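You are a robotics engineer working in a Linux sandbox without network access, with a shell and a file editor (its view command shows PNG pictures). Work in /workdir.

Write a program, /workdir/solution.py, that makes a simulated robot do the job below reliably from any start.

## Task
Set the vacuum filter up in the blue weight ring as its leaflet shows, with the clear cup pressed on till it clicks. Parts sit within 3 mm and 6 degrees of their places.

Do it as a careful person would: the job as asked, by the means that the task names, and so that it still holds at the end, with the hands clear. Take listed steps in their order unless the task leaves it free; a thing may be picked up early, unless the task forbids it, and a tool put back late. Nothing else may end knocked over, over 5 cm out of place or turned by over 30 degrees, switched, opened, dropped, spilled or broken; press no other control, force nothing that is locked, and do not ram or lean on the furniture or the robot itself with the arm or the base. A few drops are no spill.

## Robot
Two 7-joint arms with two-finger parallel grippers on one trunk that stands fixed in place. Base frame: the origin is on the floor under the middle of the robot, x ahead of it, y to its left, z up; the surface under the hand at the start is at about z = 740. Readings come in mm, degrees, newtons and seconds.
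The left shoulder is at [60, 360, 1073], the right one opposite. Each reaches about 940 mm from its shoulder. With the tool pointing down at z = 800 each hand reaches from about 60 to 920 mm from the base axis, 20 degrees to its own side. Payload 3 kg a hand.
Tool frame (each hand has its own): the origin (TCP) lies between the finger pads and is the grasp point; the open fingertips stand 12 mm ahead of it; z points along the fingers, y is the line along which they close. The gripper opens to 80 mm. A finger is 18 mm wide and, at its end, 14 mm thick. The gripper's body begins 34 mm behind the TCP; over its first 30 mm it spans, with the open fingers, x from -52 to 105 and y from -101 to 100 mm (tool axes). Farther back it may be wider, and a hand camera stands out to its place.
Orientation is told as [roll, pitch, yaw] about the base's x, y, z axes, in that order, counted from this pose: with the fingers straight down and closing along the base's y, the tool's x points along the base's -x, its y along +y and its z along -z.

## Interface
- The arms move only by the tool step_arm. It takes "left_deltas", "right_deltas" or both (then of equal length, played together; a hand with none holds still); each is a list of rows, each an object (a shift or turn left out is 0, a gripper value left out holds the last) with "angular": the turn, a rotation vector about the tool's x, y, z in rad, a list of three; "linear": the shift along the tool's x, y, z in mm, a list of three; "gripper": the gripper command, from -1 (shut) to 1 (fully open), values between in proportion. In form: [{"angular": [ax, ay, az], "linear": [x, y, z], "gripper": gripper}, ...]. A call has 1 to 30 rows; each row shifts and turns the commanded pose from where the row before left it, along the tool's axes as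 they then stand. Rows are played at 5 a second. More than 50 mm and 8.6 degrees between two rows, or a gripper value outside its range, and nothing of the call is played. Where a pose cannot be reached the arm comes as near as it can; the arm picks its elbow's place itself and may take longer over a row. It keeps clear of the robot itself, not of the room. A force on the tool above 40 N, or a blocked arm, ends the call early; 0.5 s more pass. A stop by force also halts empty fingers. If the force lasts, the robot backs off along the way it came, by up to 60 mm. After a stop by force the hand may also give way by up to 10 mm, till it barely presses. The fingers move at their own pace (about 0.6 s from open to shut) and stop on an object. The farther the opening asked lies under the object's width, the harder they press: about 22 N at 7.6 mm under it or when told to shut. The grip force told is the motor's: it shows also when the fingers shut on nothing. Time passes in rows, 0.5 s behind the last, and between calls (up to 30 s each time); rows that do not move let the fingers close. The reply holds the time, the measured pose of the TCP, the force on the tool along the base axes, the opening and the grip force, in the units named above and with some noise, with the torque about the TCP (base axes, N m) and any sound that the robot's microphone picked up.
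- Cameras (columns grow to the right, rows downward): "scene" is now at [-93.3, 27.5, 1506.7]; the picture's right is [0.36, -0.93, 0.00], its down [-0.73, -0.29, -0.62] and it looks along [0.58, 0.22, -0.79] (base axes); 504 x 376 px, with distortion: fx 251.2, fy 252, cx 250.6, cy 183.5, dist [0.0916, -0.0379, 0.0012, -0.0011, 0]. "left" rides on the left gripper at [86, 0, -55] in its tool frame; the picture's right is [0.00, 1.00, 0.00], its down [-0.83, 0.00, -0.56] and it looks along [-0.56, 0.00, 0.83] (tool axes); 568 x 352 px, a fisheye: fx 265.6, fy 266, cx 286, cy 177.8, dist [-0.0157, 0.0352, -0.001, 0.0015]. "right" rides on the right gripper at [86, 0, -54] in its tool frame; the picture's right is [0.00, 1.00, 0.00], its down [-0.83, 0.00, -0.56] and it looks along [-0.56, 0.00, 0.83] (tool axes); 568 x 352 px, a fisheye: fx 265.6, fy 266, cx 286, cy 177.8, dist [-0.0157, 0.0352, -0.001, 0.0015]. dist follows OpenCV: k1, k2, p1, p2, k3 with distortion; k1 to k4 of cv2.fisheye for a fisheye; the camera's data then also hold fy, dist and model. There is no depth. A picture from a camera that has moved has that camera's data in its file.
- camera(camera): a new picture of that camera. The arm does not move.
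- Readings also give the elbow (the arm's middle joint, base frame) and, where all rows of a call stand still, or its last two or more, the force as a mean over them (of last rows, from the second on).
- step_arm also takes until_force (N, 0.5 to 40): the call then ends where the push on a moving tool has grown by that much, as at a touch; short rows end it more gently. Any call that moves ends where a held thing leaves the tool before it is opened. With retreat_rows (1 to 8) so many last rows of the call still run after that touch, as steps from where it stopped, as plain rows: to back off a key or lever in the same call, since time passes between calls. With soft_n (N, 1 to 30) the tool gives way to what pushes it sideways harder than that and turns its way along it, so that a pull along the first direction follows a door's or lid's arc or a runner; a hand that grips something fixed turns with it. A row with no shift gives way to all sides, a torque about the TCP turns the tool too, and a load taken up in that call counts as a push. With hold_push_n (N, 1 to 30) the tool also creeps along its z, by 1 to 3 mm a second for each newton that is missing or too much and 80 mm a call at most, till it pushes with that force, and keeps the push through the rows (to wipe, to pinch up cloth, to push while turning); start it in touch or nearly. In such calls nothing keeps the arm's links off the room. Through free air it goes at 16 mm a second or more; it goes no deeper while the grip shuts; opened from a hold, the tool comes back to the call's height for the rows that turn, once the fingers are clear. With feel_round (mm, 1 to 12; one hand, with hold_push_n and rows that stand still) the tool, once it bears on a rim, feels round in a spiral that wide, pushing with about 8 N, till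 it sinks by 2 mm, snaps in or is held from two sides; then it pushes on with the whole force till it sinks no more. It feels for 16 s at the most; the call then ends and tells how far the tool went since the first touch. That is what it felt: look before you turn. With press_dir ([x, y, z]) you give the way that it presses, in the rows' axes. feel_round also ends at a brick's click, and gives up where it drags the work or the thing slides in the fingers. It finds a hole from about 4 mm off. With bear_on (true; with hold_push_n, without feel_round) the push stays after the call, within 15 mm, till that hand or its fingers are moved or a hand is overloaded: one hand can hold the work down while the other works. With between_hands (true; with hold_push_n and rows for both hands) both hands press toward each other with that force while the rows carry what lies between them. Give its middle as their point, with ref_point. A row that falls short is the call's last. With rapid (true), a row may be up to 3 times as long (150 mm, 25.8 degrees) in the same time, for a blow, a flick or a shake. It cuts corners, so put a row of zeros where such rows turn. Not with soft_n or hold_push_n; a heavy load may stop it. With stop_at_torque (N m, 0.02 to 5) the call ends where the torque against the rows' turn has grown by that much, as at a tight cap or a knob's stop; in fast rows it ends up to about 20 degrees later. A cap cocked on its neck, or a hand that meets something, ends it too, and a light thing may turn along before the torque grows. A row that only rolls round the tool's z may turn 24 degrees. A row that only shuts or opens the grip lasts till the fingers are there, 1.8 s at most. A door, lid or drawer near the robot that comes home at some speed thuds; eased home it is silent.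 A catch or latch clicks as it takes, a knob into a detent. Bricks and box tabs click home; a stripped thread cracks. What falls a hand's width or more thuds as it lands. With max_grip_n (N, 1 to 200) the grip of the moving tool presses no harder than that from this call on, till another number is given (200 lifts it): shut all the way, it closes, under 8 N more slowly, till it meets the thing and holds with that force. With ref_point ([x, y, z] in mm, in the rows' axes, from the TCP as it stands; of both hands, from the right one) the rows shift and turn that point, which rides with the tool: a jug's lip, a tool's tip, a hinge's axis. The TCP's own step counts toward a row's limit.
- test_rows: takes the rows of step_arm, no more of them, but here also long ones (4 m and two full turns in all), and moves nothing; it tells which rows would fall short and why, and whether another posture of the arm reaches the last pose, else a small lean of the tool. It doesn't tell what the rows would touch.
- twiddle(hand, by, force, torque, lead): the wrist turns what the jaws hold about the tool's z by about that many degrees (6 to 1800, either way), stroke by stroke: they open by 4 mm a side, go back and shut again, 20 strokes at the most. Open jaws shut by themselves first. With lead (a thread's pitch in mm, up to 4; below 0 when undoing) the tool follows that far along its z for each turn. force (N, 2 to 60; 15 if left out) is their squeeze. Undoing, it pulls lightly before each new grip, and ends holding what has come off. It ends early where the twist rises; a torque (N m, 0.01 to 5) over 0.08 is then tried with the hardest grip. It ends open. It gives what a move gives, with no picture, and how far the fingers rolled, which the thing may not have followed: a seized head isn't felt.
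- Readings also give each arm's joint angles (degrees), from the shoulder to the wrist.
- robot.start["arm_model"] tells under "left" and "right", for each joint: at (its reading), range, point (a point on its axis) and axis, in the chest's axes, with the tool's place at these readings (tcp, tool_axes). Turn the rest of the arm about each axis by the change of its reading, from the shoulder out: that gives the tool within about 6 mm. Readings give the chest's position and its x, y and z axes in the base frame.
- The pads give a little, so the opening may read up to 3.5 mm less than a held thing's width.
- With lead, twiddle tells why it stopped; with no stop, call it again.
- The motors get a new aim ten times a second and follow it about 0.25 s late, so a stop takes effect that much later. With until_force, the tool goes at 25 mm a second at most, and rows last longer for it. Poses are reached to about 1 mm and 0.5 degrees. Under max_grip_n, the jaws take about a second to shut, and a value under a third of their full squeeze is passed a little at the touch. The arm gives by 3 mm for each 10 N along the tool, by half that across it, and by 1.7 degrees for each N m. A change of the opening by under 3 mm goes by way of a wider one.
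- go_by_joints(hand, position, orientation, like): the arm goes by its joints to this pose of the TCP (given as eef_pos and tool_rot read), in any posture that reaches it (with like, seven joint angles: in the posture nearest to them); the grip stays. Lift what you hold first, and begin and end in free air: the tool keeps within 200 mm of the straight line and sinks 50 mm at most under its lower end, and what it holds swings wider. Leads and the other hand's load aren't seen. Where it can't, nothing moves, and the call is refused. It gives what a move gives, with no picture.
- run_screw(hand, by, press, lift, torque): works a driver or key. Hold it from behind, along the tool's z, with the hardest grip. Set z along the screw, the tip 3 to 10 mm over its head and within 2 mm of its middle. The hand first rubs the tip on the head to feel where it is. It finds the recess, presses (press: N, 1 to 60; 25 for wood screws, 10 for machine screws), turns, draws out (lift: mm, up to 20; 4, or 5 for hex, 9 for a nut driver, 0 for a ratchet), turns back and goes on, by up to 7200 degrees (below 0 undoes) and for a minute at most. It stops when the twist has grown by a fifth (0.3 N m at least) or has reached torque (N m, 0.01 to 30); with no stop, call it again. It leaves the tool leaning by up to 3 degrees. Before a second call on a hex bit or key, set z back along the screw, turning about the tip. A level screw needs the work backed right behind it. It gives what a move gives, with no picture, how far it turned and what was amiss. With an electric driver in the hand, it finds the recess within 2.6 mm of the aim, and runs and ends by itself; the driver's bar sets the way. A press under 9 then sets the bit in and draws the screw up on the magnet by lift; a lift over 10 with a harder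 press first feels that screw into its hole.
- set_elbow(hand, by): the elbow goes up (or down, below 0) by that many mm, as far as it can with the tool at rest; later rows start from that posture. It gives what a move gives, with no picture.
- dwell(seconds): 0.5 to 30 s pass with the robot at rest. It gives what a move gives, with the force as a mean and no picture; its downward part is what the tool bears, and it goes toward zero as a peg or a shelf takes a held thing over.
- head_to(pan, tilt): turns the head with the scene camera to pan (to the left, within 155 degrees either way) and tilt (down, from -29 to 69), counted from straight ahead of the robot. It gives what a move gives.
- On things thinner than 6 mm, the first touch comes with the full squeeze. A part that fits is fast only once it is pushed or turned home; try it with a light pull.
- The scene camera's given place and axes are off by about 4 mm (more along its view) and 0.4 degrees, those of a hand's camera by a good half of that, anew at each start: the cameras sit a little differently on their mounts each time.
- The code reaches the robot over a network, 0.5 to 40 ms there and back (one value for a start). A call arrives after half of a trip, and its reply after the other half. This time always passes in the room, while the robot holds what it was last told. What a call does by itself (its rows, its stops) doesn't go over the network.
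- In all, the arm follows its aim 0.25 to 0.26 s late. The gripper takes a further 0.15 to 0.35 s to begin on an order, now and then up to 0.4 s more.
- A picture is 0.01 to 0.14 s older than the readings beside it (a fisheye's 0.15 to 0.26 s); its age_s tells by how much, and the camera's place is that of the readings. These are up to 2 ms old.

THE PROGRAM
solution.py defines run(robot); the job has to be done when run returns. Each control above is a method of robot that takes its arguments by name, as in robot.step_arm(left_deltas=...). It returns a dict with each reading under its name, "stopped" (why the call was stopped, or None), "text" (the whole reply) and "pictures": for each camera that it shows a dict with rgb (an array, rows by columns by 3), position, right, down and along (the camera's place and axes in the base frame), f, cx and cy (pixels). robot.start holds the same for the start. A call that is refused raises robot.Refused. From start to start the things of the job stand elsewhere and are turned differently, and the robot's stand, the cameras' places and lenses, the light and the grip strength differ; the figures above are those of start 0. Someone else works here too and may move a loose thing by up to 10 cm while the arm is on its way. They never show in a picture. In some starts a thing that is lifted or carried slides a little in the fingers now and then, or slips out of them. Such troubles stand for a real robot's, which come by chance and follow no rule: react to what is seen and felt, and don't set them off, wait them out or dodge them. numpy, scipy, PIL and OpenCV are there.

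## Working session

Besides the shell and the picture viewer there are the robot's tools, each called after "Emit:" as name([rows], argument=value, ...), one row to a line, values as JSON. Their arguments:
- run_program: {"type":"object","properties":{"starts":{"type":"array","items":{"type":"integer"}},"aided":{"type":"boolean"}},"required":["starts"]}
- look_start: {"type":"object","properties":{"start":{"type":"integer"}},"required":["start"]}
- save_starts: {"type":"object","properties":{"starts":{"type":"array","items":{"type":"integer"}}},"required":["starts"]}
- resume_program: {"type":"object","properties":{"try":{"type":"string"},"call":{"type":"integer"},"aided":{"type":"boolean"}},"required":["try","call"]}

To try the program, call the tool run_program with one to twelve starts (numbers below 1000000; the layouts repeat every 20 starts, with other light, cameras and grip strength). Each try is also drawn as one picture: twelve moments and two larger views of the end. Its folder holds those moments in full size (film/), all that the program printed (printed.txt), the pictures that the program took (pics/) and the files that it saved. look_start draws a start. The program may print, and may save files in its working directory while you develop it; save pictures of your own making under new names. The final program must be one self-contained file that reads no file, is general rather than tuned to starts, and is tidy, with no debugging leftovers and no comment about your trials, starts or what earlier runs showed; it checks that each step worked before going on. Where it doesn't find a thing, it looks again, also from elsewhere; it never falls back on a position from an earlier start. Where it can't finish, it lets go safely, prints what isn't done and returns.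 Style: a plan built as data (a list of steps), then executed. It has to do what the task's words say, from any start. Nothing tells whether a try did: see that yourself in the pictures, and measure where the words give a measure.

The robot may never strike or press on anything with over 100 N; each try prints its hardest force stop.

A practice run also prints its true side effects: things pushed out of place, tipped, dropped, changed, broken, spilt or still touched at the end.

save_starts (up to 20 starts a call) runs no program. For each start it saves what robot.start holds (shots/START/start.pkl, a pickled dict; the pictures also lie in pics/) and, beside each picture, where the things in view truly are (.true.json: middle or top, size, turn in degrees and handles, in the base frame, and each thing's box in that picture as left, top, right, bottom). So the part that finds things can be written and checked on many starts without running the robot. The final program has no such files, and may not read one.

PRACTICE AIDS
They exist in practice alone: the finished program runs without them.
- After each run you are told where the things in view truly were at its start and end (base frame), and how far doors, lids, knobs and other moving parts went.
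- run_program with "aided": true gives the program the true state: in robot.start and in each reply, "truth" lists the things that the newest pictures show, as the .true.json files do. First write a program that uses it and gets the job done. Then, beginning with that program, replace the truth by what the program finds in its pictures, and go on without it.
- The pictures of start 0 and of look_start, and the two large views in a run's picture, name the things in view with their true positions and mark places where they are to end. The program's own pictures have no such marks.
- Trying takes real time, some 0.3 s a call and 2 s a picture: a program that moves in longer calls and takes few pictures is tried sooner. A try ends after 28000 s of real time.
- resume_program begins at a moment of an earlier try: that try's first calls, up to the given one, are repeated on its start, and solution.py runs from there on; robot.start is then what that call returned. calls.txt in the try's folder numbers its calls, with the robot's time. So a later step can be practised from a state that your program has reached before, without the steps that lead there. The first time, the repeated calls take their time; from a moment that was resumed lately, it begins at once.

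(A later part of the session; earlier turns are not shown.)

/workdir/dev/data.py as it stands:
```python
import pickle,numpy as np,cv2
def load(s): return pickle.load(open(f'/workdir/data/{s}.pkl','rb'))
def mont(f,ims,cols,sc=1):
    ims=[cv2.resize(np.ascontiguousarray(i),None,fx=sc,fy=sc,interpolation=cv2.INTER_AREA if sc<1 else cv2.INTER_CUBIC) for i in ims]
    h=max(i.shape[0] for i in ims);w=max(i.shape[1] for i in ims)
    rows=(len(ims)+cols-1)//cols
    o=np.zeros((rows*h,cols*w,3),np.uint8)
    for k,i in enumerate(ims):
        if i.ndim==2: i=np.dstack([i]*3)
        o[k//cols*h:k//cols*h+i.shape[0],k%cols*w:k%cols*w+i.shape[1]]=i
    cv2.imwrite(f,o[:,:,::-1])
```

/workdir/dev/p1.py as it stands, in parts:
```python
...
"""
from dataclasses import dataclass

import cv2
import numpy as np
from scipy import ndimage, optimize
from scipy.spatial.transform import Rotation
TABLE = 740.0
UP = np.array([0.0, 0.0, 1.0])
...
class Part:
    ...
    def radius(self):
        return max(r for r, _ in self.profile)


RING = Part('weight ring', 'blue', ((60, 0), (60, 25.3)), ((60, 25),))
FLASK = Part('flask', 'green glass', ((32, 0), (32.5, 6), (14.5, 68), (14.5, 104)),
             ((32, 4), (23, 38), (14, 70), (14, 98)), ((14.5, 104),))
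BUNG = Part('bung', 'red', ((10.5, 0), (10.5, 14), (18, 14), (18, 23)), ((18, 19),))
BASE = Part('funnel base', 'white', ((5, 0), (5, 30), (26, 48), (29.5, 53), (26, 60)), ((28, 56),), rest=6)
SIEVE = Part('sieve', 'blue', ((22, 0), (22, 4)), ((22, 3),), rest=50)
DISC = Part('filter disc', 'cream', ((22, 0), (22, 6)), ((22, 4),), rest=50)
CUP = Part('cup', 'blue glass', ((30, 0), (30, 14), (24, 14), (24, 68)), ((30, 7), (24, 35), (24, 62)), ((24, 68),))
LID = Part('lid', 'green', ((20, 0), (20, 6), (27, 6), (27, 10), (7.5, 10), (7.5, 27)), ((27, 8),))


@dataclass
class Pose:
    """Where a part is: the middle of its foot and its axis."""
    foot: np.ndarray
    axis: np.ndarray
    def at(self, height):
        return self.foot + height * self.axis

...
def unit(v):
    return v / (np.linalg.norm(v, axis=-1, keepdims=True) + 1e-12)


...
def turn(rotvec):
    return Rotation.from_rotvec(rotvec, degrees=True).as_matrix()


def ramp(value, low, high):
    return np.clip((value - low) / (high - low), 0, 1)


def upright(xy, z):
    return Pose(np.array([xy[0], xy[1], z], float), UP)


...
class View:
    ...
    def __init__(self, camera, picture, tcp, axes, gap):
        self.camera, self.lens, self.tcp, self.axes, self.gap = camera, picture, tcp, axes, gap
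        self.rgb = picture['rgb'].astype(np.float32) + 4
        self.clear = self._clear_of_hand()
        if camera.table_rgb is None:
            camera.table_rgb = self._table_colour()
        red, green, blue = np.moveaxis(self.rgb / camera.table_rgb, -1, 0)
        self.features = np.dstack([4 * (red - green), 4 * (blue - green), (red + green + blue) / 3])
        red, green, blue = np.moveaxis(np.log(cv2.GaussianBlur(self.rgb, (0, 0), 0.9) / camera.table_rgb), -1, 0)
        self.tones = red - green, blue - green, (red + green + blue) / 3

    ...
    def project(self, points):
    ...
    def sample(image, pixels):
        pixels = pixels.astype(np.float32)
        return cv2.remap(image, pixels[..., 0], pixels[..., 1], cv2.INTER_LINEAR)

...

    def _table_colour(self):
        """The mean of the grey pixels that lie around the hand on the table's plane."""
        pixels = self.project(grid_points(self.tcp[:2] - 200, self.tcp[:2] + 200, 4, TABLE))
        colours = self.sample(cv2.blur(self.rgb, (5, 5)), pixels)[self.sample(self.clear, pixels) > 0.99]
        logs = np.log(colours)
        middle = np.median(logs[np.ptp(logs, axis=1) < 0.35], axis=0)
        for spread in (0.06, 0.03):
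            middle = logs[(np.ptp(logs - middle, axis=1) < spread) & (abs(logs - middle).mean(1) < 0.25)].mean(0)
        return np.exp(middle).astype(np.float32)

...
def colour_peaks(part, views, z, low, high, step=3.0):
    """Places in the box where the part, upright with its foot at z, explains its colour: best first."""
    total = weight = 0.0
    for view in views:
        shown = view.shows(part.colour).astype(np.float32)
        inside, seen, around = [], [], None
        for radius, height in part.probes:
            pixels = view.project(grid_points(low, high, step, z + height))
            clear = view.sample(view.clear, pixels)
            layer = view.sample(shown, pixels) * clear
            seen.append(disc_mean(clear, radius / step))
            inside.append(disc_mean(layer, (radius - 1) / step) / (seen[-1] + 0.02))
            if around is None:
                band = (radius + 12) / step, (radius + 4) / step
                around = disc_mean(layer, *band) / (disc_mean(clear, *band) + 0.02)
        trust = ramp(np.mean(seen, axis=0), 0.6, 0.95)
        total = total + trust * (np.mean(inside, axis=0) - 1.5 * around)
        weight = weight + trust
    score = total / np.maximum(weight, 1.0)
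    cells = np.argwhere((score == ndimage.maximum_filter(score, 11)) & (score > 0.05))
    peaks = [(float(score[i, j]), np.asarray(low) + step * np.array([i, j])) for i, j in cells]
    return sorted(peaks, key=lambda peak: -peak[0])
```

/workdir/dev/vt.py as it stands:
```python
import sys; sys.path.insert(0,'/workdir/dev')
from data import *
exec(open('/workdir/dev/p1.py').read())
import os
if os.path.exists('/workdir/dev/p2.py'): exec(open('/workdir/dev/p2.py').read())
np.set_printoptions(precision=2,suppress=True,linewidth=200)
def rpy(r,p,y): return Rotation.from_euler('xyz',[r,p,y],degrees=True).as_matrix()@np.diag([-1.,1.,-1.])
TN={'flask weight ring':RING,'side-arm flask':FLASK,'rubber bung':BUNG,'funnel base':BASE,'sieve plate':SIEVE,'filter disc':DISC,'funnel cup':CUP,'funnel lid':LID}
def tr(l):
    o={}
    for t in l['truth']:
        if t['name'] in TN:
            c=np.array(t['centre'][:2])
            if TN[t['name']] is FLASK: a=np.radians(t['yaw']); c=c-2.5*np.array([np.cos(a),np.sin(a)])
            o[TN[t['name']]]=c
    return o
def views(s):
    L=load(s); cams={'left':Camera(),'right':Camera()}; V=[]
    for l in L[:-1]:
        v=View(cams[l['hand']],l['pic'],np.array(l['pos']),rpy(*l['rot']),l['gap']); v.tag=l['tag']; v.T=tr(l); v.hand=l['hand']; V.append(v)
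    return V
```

View /workdir/out/a.png

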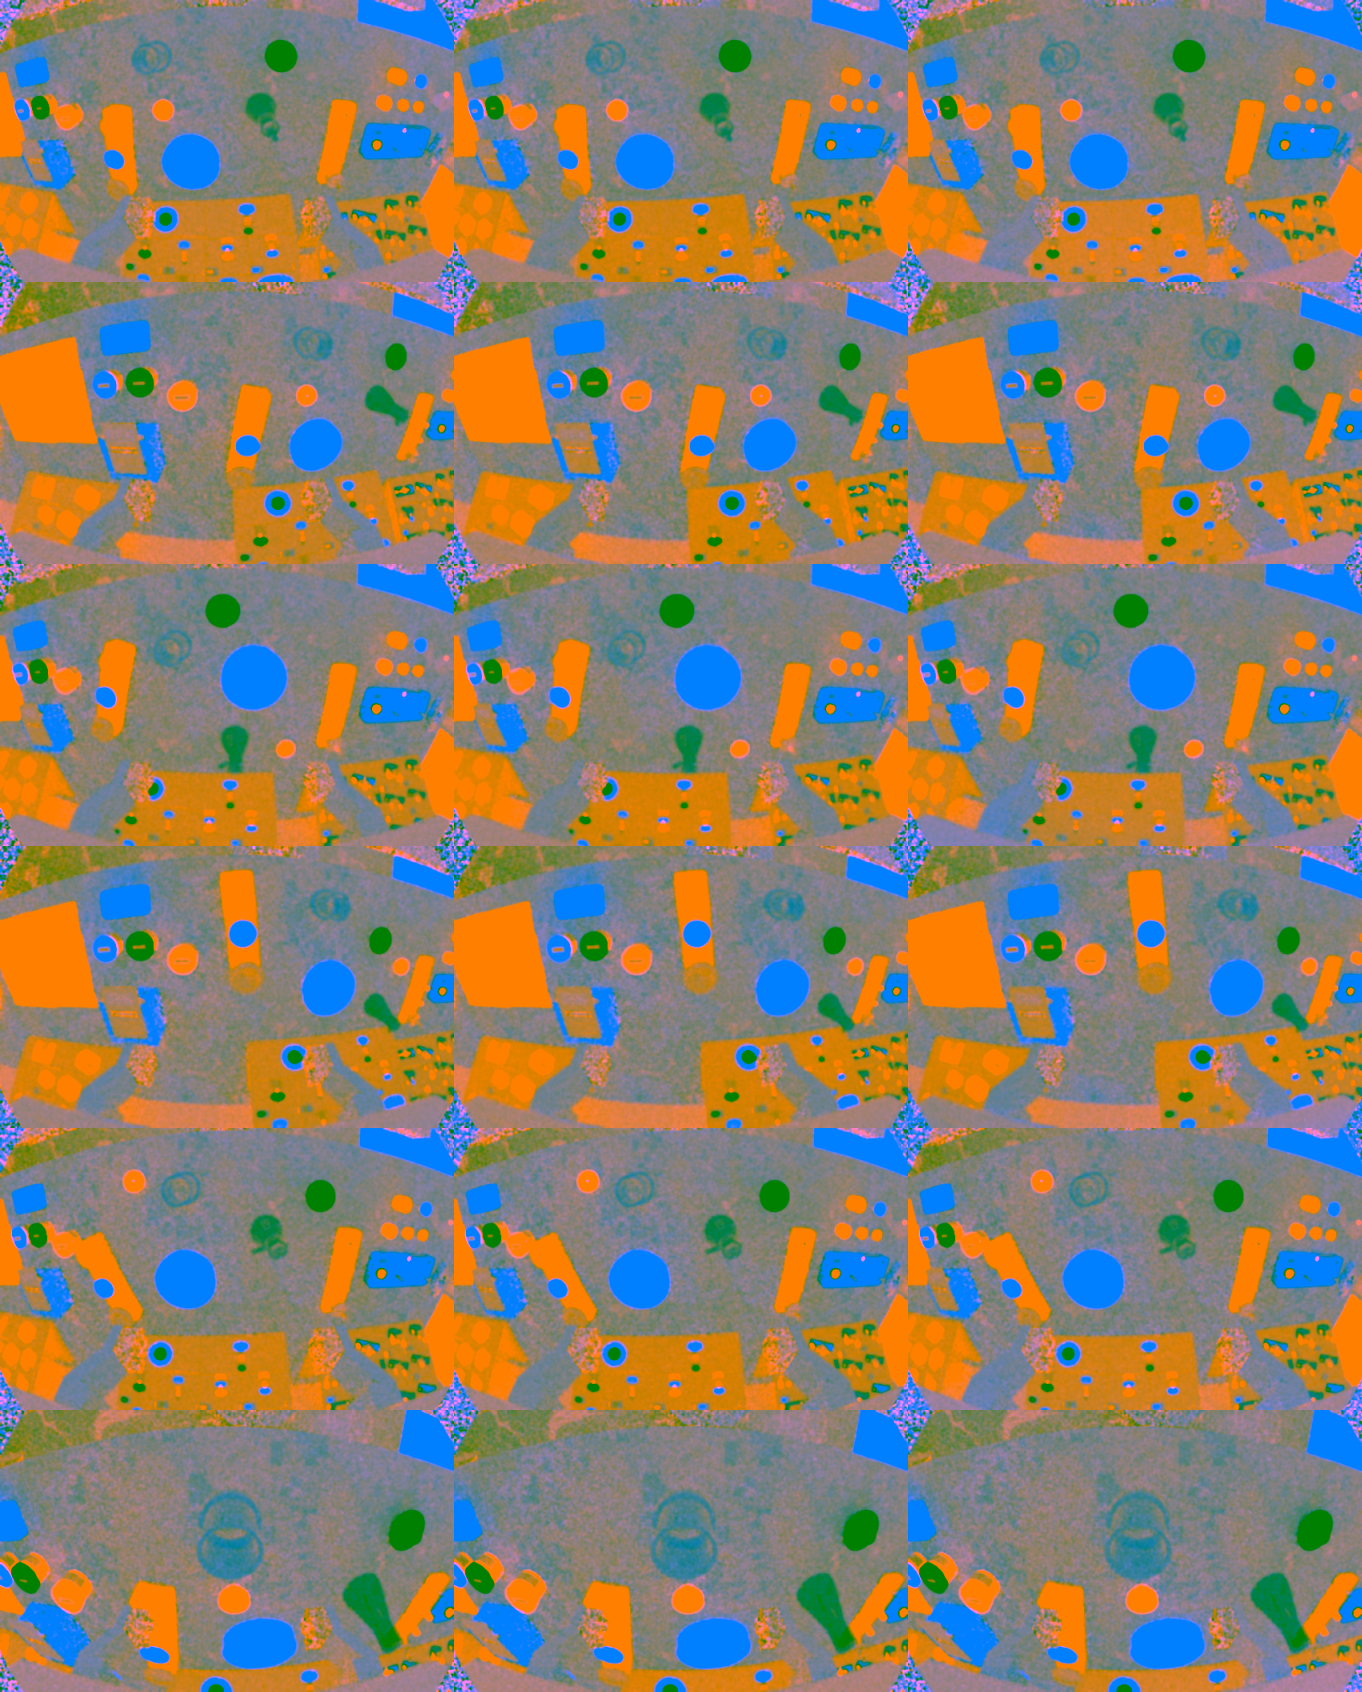

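```bash
cd /workdir && python3 - <<'E'
s=open('dev/p1.py').read()
s=s.replace("from dataclasses import dataclass\n","from dataclasses import dataclass\nfrom functools import cached_property\n")
s=s.replace("from scipy import ndimage, optimize","from scipy import ndimage")
s=s.replace("""        return max(r for r, _ in self.profile)

""","""        return max(r for r, _ in self.profile)

    @cached_property
    def _depths(self):
        section = np.zeros((4 * int(self.height + 4), 8 * int(self.radius + 2)), np.uint8)
        middle = section.shape[1] // 2
        side = [(4 * r, 4 * h + 8) for r, h in self.profile]
        corners = [(middle + r, h) for r, h in side] + [(middle - r, h) for r, h in side[::-1]]
        cv2.fillPoly(section, [np.round(corners).astype(np.int32)], 1)
        return np.maximum(ndimage.distance_transform_edt(section)[:, middle:] - 1, 0) / 4

    def depth(self, pose, points):
        \"\"\"How deep each point lies inside the part (0 outside).\"\"\"
        local = (points - pose.foot) @ pose.frame()
        cells = [4 * local[..., 2] + 8, 4 * np.hypot(local[..., 0], local[..., 1])]
        return ndimage.map_coordinates(self._depths, cells, order=1)

""")
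s=s.replace("""        self.features = np.dstack([4 * (red - green), 4 * (blue - green), (red + green + blue) / 3])
""","""        self.slopes = self._slopes(np.dstack([red - green, blue - green, (red + green + blue) / 3]))
""")
s=s.replace("""    def _table_colour(self):""","""    def _slopes(self, image):
        \"\"\"The image's gradients across and down, in units of each channel's grain.\"\"\"
        smooth = cv2.GaussianBlur(image, (0, 0), 0.9)
        slopes = [cv2.Sobel(smooth, -1, 1, 0), cv2.Sobel(smooth, -1, 0, 1)]
        grain = 2.5 * np.percentile(np.abs(slopes[0][self.clear > 0]), 35, axis=0).astype(np.float32) + 1e-3
        return [slope / grain for slope in slopes]

    def _table_colour(self):""")
open('dev/p1.py','w').write(s)
E
cat > dev/p2.py <<'E'


# --------------------------------------------------------------------------- fitting the outline

def blocked(part, pose, points, eye, both_ways=False):
    """Whether the part lies on the sight line in front of each point (or, both ways, also behind it)."""
    toward = unit(eye - points)
    reach = np.hypot(part.radius, part.height / 2)
    nearest = np.sum((pose.at(part.height / 2) - points) * toward, axis=1)
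    steps = nearest[:, None] + np.arange(-reach, reach, 1.0)
    depth = part.depth(pose, points[:, None] + steps[..., None] * toward[:, None])
    return np.any((depth > 0.3) & (both_ways | (steps > 0)), axis=1)


def edge_points(part, pose, view, others):
    """The points of the part at which the view should show an edge, with their tangents (part's frame)."""
    frame, eye = pose.frame(), view.eye
    local = (eye - pose.foot) @ frame
    spacing = max(1.5, np.linalg.norm(local) / 110)
    points, tangents, outer = [], [], []
    for number, (radius, height) in enumerate(part.profile + part.rims):
        angles = np.linspace(0, 2 * np.pi, int(2 * np.pi * radius / spacing) + 4, endpoint=False)
        cos, sin = np.cos(angles), np.sin(angles)
        points += [np.column_stack([radius * cos, radius * sin, np.full(len(cos), height)])]
        tangents += [np.column_stack([-sin, cos, 0 * cos])]
        outer += [number < len(part.profile)] * len(cos)
    for (r0, h0), (r1, h1) in zip(part.profile, part.profile[1:]):
        graze = (r0 + (r1 - r0) * (local[2] - h0) / (h1 - h0 + 1e-9)) / (np.hypot(*local[:2]) + 1e-9)
        count = int(np.hypot(r1 - r0, h1 - h0) / spacing)
        for side in (-1, 1) if abs(graze) < 1 and count else ():
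            angle = np.arctan2(local[1], local[0]) + side * np.arccos(graze)
            start, end = (np.array([r * np.cos(angle), r * np.sin(angle), h]) for r, h in ((r0, h0), (r1, h1)))
            points += [start + np.outer((np.arange(count) + 0.5) / count, end - start)]
            tangents += [np.tile(unit(end - start), (count, 1))]
            outer += [True] * count
    points, tangents, outer = np.vstack(points), np.vstack(tangents), np.array(outer)
    world = pose.foot + points @ frame.T
    keep = (view.sample(view.clear, view.project(world)[None])[0] > 0.99) & (world[:, 2] > TABLE - 1)
    keep[outer] &= ~blocked(part, pose, world[outer], eye, both_ways=True)
    if 'glass' not in part.colour:
        keep[~outer] &= ~blocked(part, pose, world[~outer], eye)
    for other, other_pose in others:
        keep &= ~blocked(other, other_pose, world, eye)
    return points[keep], tangents[keep]


def edge_strength(view, pixels, normals, offsets):
    """How clearly an edge crosses each normal at each offset, in units of the picture's grain."""
    spots = pixels[:, None] + offsets[None, :, None] * normals[:, None]
    across, down = (view.sample(slope, spots) for slope in view.slopes)
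    nx, ny = normals[:, 0, None, None], normals[:, 1, None, None]
    strength = np.linalg.norm(across * nx + down * ny, axis=-1) - np.linalg.norm(across * ny - down * nx, axis=-1)
    return np.maximum(strength, 0) * view.sample(view.clear, spots)


@dataclass
class Fit:
    pose: Pose
    support: float      # the share of the outline that lies on an edge of the pictures
    points: int


def align(part, views, pose_of, count, others=()):
    """Lay the part's outline on the pictures' edges; pose_of turns `count` standard scores into a pose."""
    def pixels_of(pose, view, points):
        return view.project(pose.foot + points @ pose.frame().T)

    def measure(scores, offsets):
        strengths, gains = [np.zeros((0, len(offsets)))], [np.zeros((0, count))]
        for view in views:
            pose = pose_of(scores)
            points, tangents = edge_points(part, pose, view, others)
            if len(points) < 8:
                continue
            pixels = pixels_of(pose, view, points)
            normals = unit(pixels_of(pose, view, points + 0.1 * tangents) - pixels)[:, ::-1] * [1, -1]
            strengths.append(edge_strength(view, pixels, normals, offsets))
            moved = [pixels_of(pose_of(scores + 0.01 * step), view, points) for step in np.eye(count)]
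            gains.append(100 * np.sum((np.array(moved) - pixels) * normals, axis=-1).T)
        return np.vstack(strengths), np.vstack(gains)

    scores, support = np.zeros(count), np.zeros(0)
    draws = np.random.default_rng(0).uniform(-2, 2, (1000 * min(count, 4), count))
    for spread, blur in ((1.0, 2.0), (0.35, 1.0), (0.12, 0.5)):
        offsets = np.arange(-40, 40.1, 0.5)
        strength, gain = measure(scores, offsets)
        if not len(gain):
            return Fit(pose_of(scores), 0.0, 0)
        merit = ndimage.gaussian_filter1d(np.log1p(strength / 3), blur, axis=1)
        cells = np.clip(np.round(2 * spread * gain @ draws.T).astype(int) + 80, 0, 160)
        tried = scores + spread * draws
        scores = tried[np.argmax(np.take_along_axis(merit, cells, axis=1).mean(0) - 0.004 * np.sum(tried ** 2, axis=1))]
    for width in (2.5, 2.0, 1.5, 1.5):
        offsets = np.arange(-width, width + 0.01, 0.25)
        strength, gain = measure(scores, offsets)
        peak = strength.argmax(axis=1)
        crest = strength ** 2 * (abs(offsets - offsets[peak, None]) < 0.6)
        found = crest @ offsets / (crest.sum(axis=1) + 1e-9)
        clarity = ramp(strength.max(axis=1, initial=0), 1.5, 4) * (abs(offsets[peak]) < width)
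        step = np.zeros(count)
        for _ in range(5):
            weight = clarity / (1 + ((found - gain @ step) / 0.6) ** 2)
            normal = gain.T @ (weight[:, None] * gain) + np.eye(count)
            step = np.linalg.solve(normal, gain.T @ (weight * found) - scores)
        scores = scores + step
        support = clarity * ramp(abs(found - gain @ step), 1.4, 0.7)
    return Fit(pose_of(scores), float(support.sum() / max(len(support), 1)), len(support))


def fit_pose(part, views, guess, shifts, turns=(), pivot=None, others=()):
    """Refine a guess that may be off by about the given shifts, and turns about the pivot."""
    shifts, turns = np.reshape(shifts, (-1, 3)), np.reshape(turns, (-1, 3))
    pivot = guess.foot if pivot is None else pivot

    def pose_of(scores):
        rotation = turn(scores[len(shifts):] @ turns)
        return Pose(pivot + rotation @ (guess.foot - pivot) + scores[:len(shifts)] @ shifts, rotation @ guess.axis)

    return align(part, views, pose_of, len(shifts) + len(turns), others)


def sideways(amount):
    return amount * np.eye(3)[:2]


def calibrate(camera, views, guess):
    """Find how the camera sits on the tool from views of the ring at several turns and heights."""
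    def pose_of(scores):
        camera.error = scores[2:] * [2, 2, 2, 0.2, 0.2, 0.2]
        return Pose(guess.foot + scores[:2] @ sideways(3), UP)

    return align(RING, views, pose_of, 8)
E
cat >> dev/vt.py <<'E'
def cal(V):
    C=[v for v in V if v.tag=='cal']
    g=colour_peaks(RING,C,TABLE,C[0].T[RING]-40,C[0].T[RING]+40)[0][1]
    return calibrate(C[0].camera,C,upright(g,TABLE))
def draw(v,part,pose,half=None,sc=5,others=(),gain=1.0,dots=True):
    P,T=edge_points(part,pose,v,others); uv=v.project(pose.foot+P@pose.frame().T)
    c=(uv.max(0)+uv.min(0))/2 if len(uv) else v.project(pose.foot); half=half or (np.ptp(uv,axis=0).max()/2+8 if len(uv) else 40)
    sc=200/half
    g=np.stack(np.meshgrid(np.arange(400)/sc-half,np.arange(400)/sc-half),-1)
    q=(c-g).astype(np.float32); im=cv2.remap(v.rgb/v.camera.table_rgb,q[...,0],q[...,1],cv2.INTER_CUBIC)
    im=np.clip(110+(im-np.median(im))*110*gain if gain!=1 else im*110,0,255).astype(np.uint8)
    if dots:
        for p in (c-uv+half)*sc: cv2.circle(im,(int(round(p[0])),int(round(p[1]))),1,(255,255,0),-1)
    return im
TAG={k:v for k,v in TN.items()}
E
cat > dev/t4.py <<'E'
from vt import *
import time
ims=[]
for s in range(20,40):
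    V=views(s); t0=time.time(); f=cal(V); C=[v for v in V if v.tag=='cal']
    o='%d %s sup %.2f ring %s %.1fs |'%(s,C[0].camera.error,f.support,f.pose.foot[:2]-C[0].T[RING],time.time()-t0)
    for v in V[10:]:
        p=TN[v.tag]
        if p not in v.T: continue
        f=fit_pose(p,[v],upright(v.T[p]+[2,-2],TABLE+p.rest),sideways(3))
        o+=' %s %.2f %s'%(p.name[-4:],f.support,np.round(f.pose.foot[:2]-v.T[p],1))
        if s in(21,29): ims.append(draw(v,p,f.pose,gain=3 if 'glass' in p.colour else 1))
    print(o)
mont('/workdir/out/a.png',ims,4)
E
cd dev; python3 t4.py
```

```text
Traceback (most recent call last):
  File "/workdir/dev/t4.py", line 5, in <module>
    V=views(s); t0=time.time(); f=cal(V); C=[v for v in V if v.tag=='cal']
                                  ~~~^^^
  File "/workdir/dev/vt.py", line 24, in cal
    g=colour_peaks(RING,C,TABLE,C[0].T[RING]-40,C[0].T[RING]+40)[0][1]
      ~~~~~~~~~~~~~~~~~~~~~~~~~~~~~~~~~~~~~~~~~~~~~~~~~~~~~~~~~~^^^
IndexError: list index out of range
```

View /workdir/out/a.png

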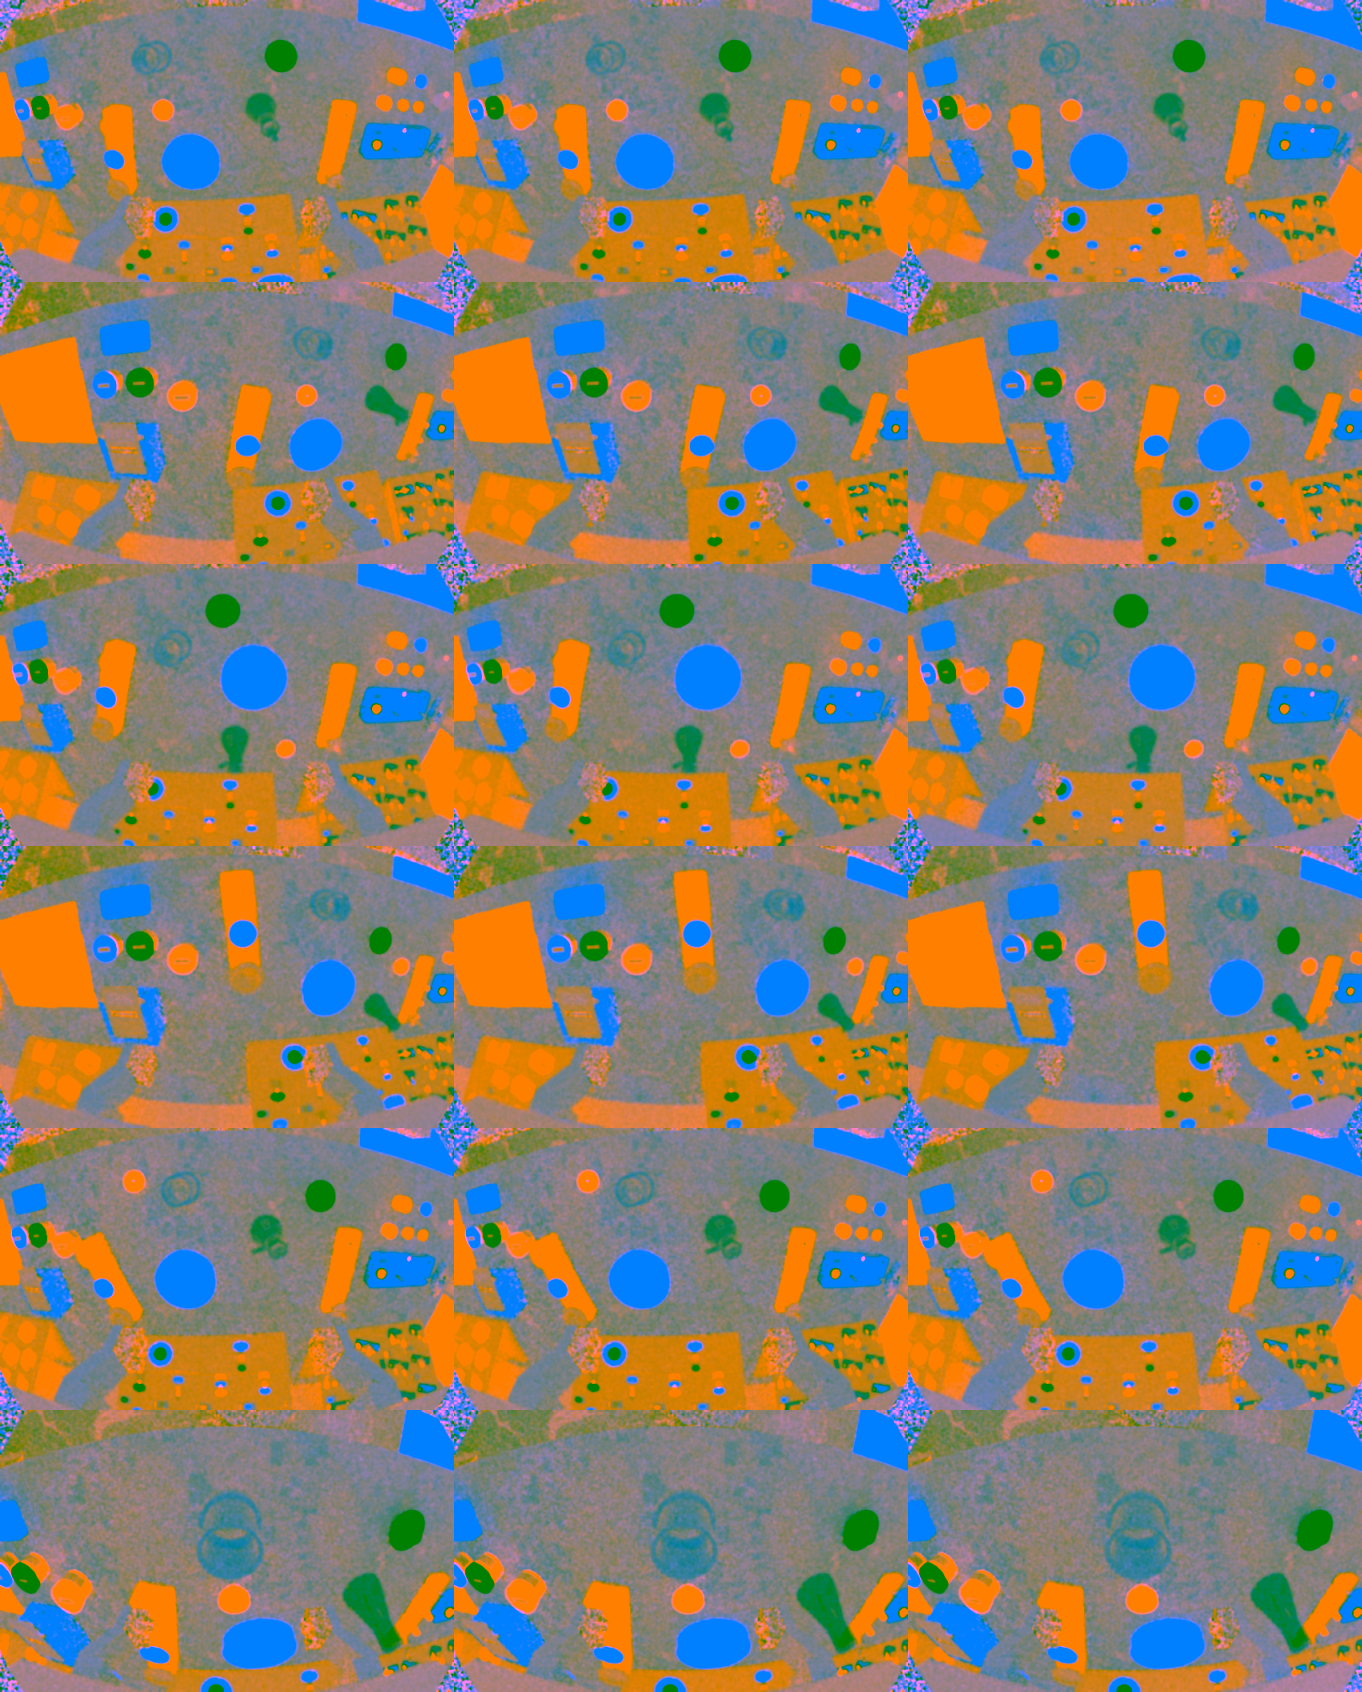

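```bash
cd /workdir && python3 - <<'E'
s=open('dev/p1.py').read()
s=s.replace("""    total = weight = 0.0
    for view in views:
        shown""","""    border = int(part.radius / step) + 5
    low, high = np.subtract(low, border * step), np.add(high, border * step)
    total = weight = 0.0
    for view in views:
        shown""")
s=s.replace("""    cells = np.argwhere((score == ndimage.maximum_filter(score, 11)) & (score > 0.05))
    peaks = [(float(score[i, j]), np.asarray(low) + step * np.array([i, j])) for i, j in cells]
""","""    best = (score == ndimage.maximum_filter(score, 11)) & (score > 0.02)
    cells = border + np.argwhere(best[border:-border, border:-border])
    peaks = [(float(score[tuple(cell)]), low + step * cell) for cell in cells]
""")
open('dev/p1.py','w').write(s)
E
cd dev; python3 t4.py
```

```text
20 [ 0.63  2.06 -4.41  0.09  0.1   0.02] sup 0.93 ring [-0.22  0.22] 0.6s | lask 0.75 [ 2.8 -0.4] cup 0.65 [ 0.5 -0.4] bung 0.94 [-0.1 -0.1] lid 0.98 [ 0.5 -0.2] base 0.68 [-1.  -0.3] disc 0.65 [-0.7  0.4]
21 [-5.93 -0.4   5.1  -0.1   0.19  0.14] sup 0.94 ring [-0.27  0.12] 0.6s | lask 0.53 [3.4 0.5] cup 0.75 [ 0.4 -0.2] bung 0.96 [-0.4  0. ] lid 0.97 [0.2 0. ] base 0.73 [-1.  -0.4] disc 0.65 [-0.6  0.2]
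22 [ 2.29 -0.59 -4.24 -0.1   0.08  0.08] sup 0.95 ring [0.46 0.33] 0.5s | lask 0.56 [ 3.3 -0.4] cup 0.79 [1.2 0.1] bung 0.98 [ 0.4 -0.2] lid 0.97 [ 0.9 -0.4] disc 0.68 [0.7 0.6]
23 [ 1.29  0.52 -2.97 -0.06  0.01 -0.  ] sup 0.93 ring [-0.38  0.21] 0.5s | lask 0.53 [ 3.3 -0.5] cup 0.78 [ 0.5 -0.1] bung 0.98 [ 0.  -0.2] lid 0.95 [ 0.5 -0.1] base 0.83 [-1.3  0.2] disc 0.77 [-0.2  0.3]
24 [ 1.97 -0.77 -3.43  0.18  0.07  0.07] sup 0.94 ring [-0.06 -0.5 ] 0.5s | lask 0.57 [3.6 0.2] cup 0.76 [ 0.8 -0.4] bung 0.97 [ 0.9 -0.1] lid 0.97 [0.3 0.6] base 0.75 [-0.8  0.4] disc 0.54 [ 0.  -0.1]
25 [0.08 1.58 0.31 0.26 0.13 0.04] sup 0.95 ring [-0.03 -0.31] 0.5s | lask 0.57 [ 1.9 -1. ] cup 0.68 [ 0.7 -0.3] bung 0.97 [ 0.3 -0. ] lid 0.98 [0.2 0.3] base 0.67 [-1.6 -0.1] disc 0.77 [-0.1 -0.1]
26 [-2.67 -1.9   0.07 -0.17  0.18  0.14] sup 0.94 ring [-0.27  0.16] 0.5s | lask 0.49 [ 3.2 -0.2] bung 0.96 [0.9 0.1] lid 0.97 [0.3 0.6] base 0.71 [-1.1 -0.3] disc 0.72 [0.4 0.5]
27 [ 5.59 -1.18 -4.97  0.28  0.18  0.13] sup 0.92 ring [ 0.16 -0.22] 0.5s | lask 0.48 [ 3.6 -0.1] cup 0.70 [0.7 0.1] bung 0.95 [0.6 0.4] lid 0.93 [ 0.4 -0.1] disc 0.76 [0.2 0.7]
28 [ 0.63  1.29 -3.78 -0.29  0.07  0.01] sup 0.93 ring [ 0.13 -0.09] 0.5s | lask 0.55 [ 0.8 -0.8] bung 0.96 [ 0.6 -0.8] lid 0.96 [ 0.2 -0.5] base 0.68 [-1.8  0.1] disc 0.68 [-0.  -0.1]
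29 [ 1.04 -1.55 -2.51 -0.1   0.13  0.12] sup 0.93 ring [ 0.45 -0.13] 0.6s | lask 0.47 [3.2 1.5] cup 0.66 [ 0.7 -0.9] bung 0.89 [0.4 0.2] lid 0.98 [ 0.1 -0.3] base 0.77 [ 0.2 -0.3] disc 0.70 [0.6 0.4]
30 [ 1.2  -0.23 -2.47  0.13  0.36  0.22] sup 0.93 ring [0.29 0.74] 0.8s | lask 0.52 [2.9 0.1] cup 0.66 [ 1.3 -0.3] bung 0.94 [ 0.3 -0.3] lid 0.96 [-0.3  0.3] base 0.69 [-1.3 -0.2] disc 0.77 [-0.1 -0.1]
31 [ 0.11 -0.53 -2.05 -0.04  0.06  0.09] sup 0.94 ring [ 0.12 -0.5 ] 0.7s | lask 0.63 [1.1 1.4] cup 0.67 [ 0.9 -0.2] bung 0.94 [ 0.2 -0.4] lid 0.96 [1.  0.1] base 0.67 [-1.5  0.1] disc 0.77 [ 0.3 -0.3]
32 [-0.53  0.64  0.8  -0.01  0.11  0.05] sup 0.94 ring [0.09 0.26] 0.6s | lask 0.52 [4.2 0.1] cup 0.73 [ 0.6 -0.4] bung 0.93 [-0.1  0.3] lid 0.96 [ 0.6 -0.3] disc 0.86 [-0.   0.1]
33 [-2.02 -0.15  2.17 -0.1   0.24  0.16] sup 0.94 ring [-0.26  0.18] 0.8s | lask 0.56 [ 4.4 -0.3] cup 0.63 [1. 0.] bung 0.97 [-0.   0.5] lid 0.95 [ 0.  -0.1] base 0.67 [-0.3 -0. ] disc 0.70 [-0.  -0.1]
34 [-0.6  -0.3  -5.08  0.18  0.13  0.08] sup 0.93 ring [0.31 0.5 ] 0.6s | lask 0.53 [3.  0.1] cup 0.77 [ 1.  -0.2] bung 0.98 [-0.1  0.4] base 0.71 [-0.3  0.6] disc 0.63 [-0.3 -0.3]
35 [-0.93  1.54 -2.54 -0.1   0.08  0.03] sup 0.92 ring [-0.02  0.11] 0.6s | lask 0.50 [3.1 0.5] cup 0.68 [ 0.8 -0.8] bung 0.96 [ 0.  -0.4] lid 0.96 [ 1.2 -0.1] base 0.62 [-1.   0.3] disc 0.63 [0.6 0.4]
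36 [ 1.73 -0.47 -3.93  0.37  0.08  0.06] sup 0.93 ring [ 0.28 -0.13] 0.6s | lask 0.51 [3.8 0.1] cup 0.71 [ 1.1 -0.6] bung 0.97 [0.  0.1] lid 0.98 [0.5 0.1] base 0.70 [-1.3 -0.6] disc 0.73 [ 0.3 -0.2]
37 [-1.12 -1.32 -1.52  0.01  0.09  0.08] sup 0.94 ring [-0.71 -0.09] 0.6s | lask 0.55 [3.6 0.3] cup 0.66 [ 0.8 -0.2] bung 0.96 [-0.1  0.4] lid 0.96 [0.7 0.1] disc 0.79 [0.5 0.2]
38 [ 0.75 -1.01 -3.51  0.07  0.12  0.1 ] sup 0.92 ring [-0.61 -0.12] 0.5s | lask 0.57 [ 3.3 -0.3] cup 0.78 [0.2 0.2] bung 0.99 [ 0.1 -0.4] lid 0.97 [ 0.3 -0.3] base 0.75 [-2.3 -0.2] disc 0.56 [-0.6 -0.3]
39 [-1.18 -1.43  0.42 -0.22  0.21  0.17] sup 0.94 ring [-0.21  0.18] 0.5s | lask 0.52 [4.2 0.4] cup 0.73 [ 0.4 -0. ] bung 0.93 [ 0.1 -0.3] lid 0.96 [0.2 0.2] base 0.70 [-2.3  0.1] disc 0.61 [0.  0.8]
```

View /workdir/out/a.png

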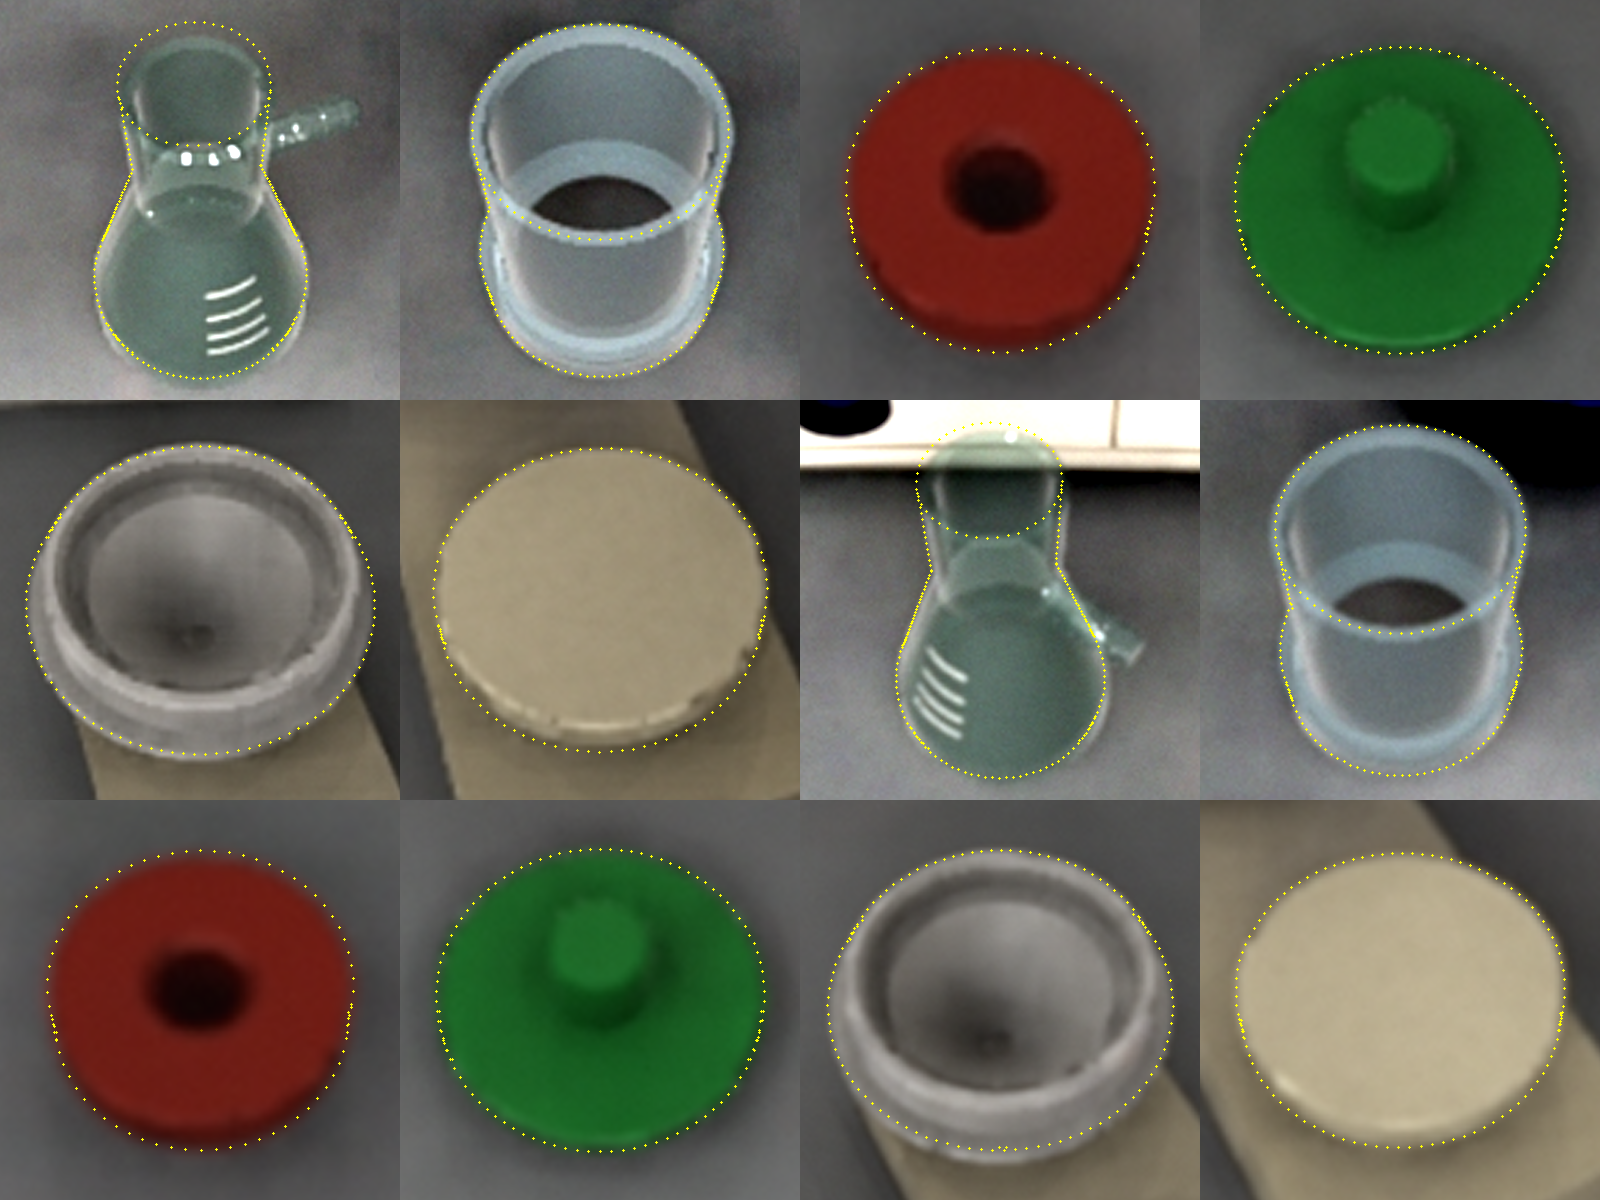

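```bash
cd /workdir && cat > dev/t5.py <<'E'
from vt import *
parts=[FLASK,CUP,BASE,BUNG,LID,DISC,SIEVE,RING]
acc={}
AL=[]
for s in range(20,40):
    V=views(s); cal(V); AL.append([v for v in V if v.camera is V[6].camera and v.tag!='survey'])
for p in parts:
    rr=np.arange(1 if p is not RING else 28,p.radius+4,.5); hh=np.arange(-3,p.height+4,.5)
    A=np.zeros((2,len(hh),len(rr))); N=A.copy(); S=np.zeros((len(hh),len(rr),3)); NS=0
    for V in AL:
        for v in V:
            if p not in v.T: continue
            c=np.array([*v.T[p],TABLE+p.rest]); d=v.eye-c
            if np.linalg.norm(d)>270: continue
            a0=np.arctan2(d[1],d[0]); a=a0+np.linspace(0,2*np.pi,36,endpoint=False)
            P=c+np.stack(np.broadcast_arrays(rr[None,:,None]*np.cos(a),rr[None,:,None]*np.sin(a),hh[:,None,None]),-1)
            uv=v.project(P); t=unit(np.roll(uv,1,2)-np.roll(uv,-1,2)); q=uv.reshape(len(hh),-1,2); t=t.reshape(q.shape)
            gx,gy=(v.sample(g,q) for g in v.slopes); cl=v.sample(v.clear,q)
            e=np.linalg.norm(gx*t[...,1:]-gy*t[...,:1],axis=-1)-np.linalg.norm(gx*t[...,:1]+gy*t[...,1:],axis=-1)
            e=(np.log1p(np.maximum(e,0)/4)*cl).reshape(uv.shape[:3]); cl=cl.reshape(e.shape); near=np.cos(a-a0)>0
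            for k,m in enumerate((near,~near)): A[k]+=e[...,m].sum(-1); N[k]+=cl[...,m].sum(-1)
    A/=N+1; im=np.hstack([A[0][::-1,::-1],np.zeros((len(hh),int(rr[0]*4) if p is not RING else 4)),A[1][::-1]])
    im=cv2.resize((np.clip(im/im.max(),0,1)**1.5*255).astype(np.uint8),None,fx=4,fy=4,interpolation=cv2.INTER_CUBIC); im=np.dstack([im]*3)
    for r,h in p.profile:
        y=int((hh[-1]-h)*8+2); cv2.circle(im,(int((rr[-1]-r)*8+2),y),2,(255,0,0),-1); cv2.circle(im,(im.shape[1]-int((rr[-1]-r)*8+2),y),2,(255,0,0),-1)
    acc[p]=im
    B=A.mean(0); pk=np.argwhere((B==ndimage.maximum_filter(B,5))&(B>B.max()*.55))
    print(p.name,sorted([(round(float(B[i,j]),2),float(rr[j]),float(hh[i])) for i,j in pk])[::-1][:10])
W=np.zeros((1150,1750,3),np.uint8)
for p,(x,y) in zip(parts,[(0,0),(590,0),(1160,0),(590,630),(1160,560),(0,900),(590,900),(1160,850)]):
    im=acc[p]; W[y:y+im.shape[0],x:x+im.shape[1]]=im[:1150-y,:1750-x]
cv2.imwrite('/workdir/out/a.png',W[:,:,::-1])
E
cd dev; python3 t5.py
```

```text
flask [(0.69, 13.0, 106.5), (0.66, 30.5, 3.0), (0.65, 33.0, 7.5), (0.42, 25.5, 22.0), (0.41, 10.0, 101.5), (0.4, 10.0, 107.0)]
cup [(1.11, 24.5, 68.5), (0.99, 23.0, 70.5), (0.93, 21.5, 11.5), (0.81, 29.5, 16.0), (0.81, 21.0, 66.5), (0.69, 29.5, -1.5), (0.61, 26.5, 20.5)]
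funnel base [(1.88, 23.0, 59.0), (1.82, 26.0, 59.5), (1.82, 24.5, 62.0), (1.63, 30.0, 49.5), (1.36, 20.0, 52.5), (1.19, 22.0, 50.0)]
bung [(2.55, 18.0, 22.5), (2.38, 5.5, 22.0)]
lid [(2.87, 27.0, 10.0)]
filter disc [(1.93, 22.0, 5.5)]
sieve [(2.75, 22.0, 3.0), (1.58, 1.5, 4.5)]
weight ring [(2.26, 60.0, 25.5), (1.78, 33.5, 23.0), (1.28, 36.0, 27.5)]
```

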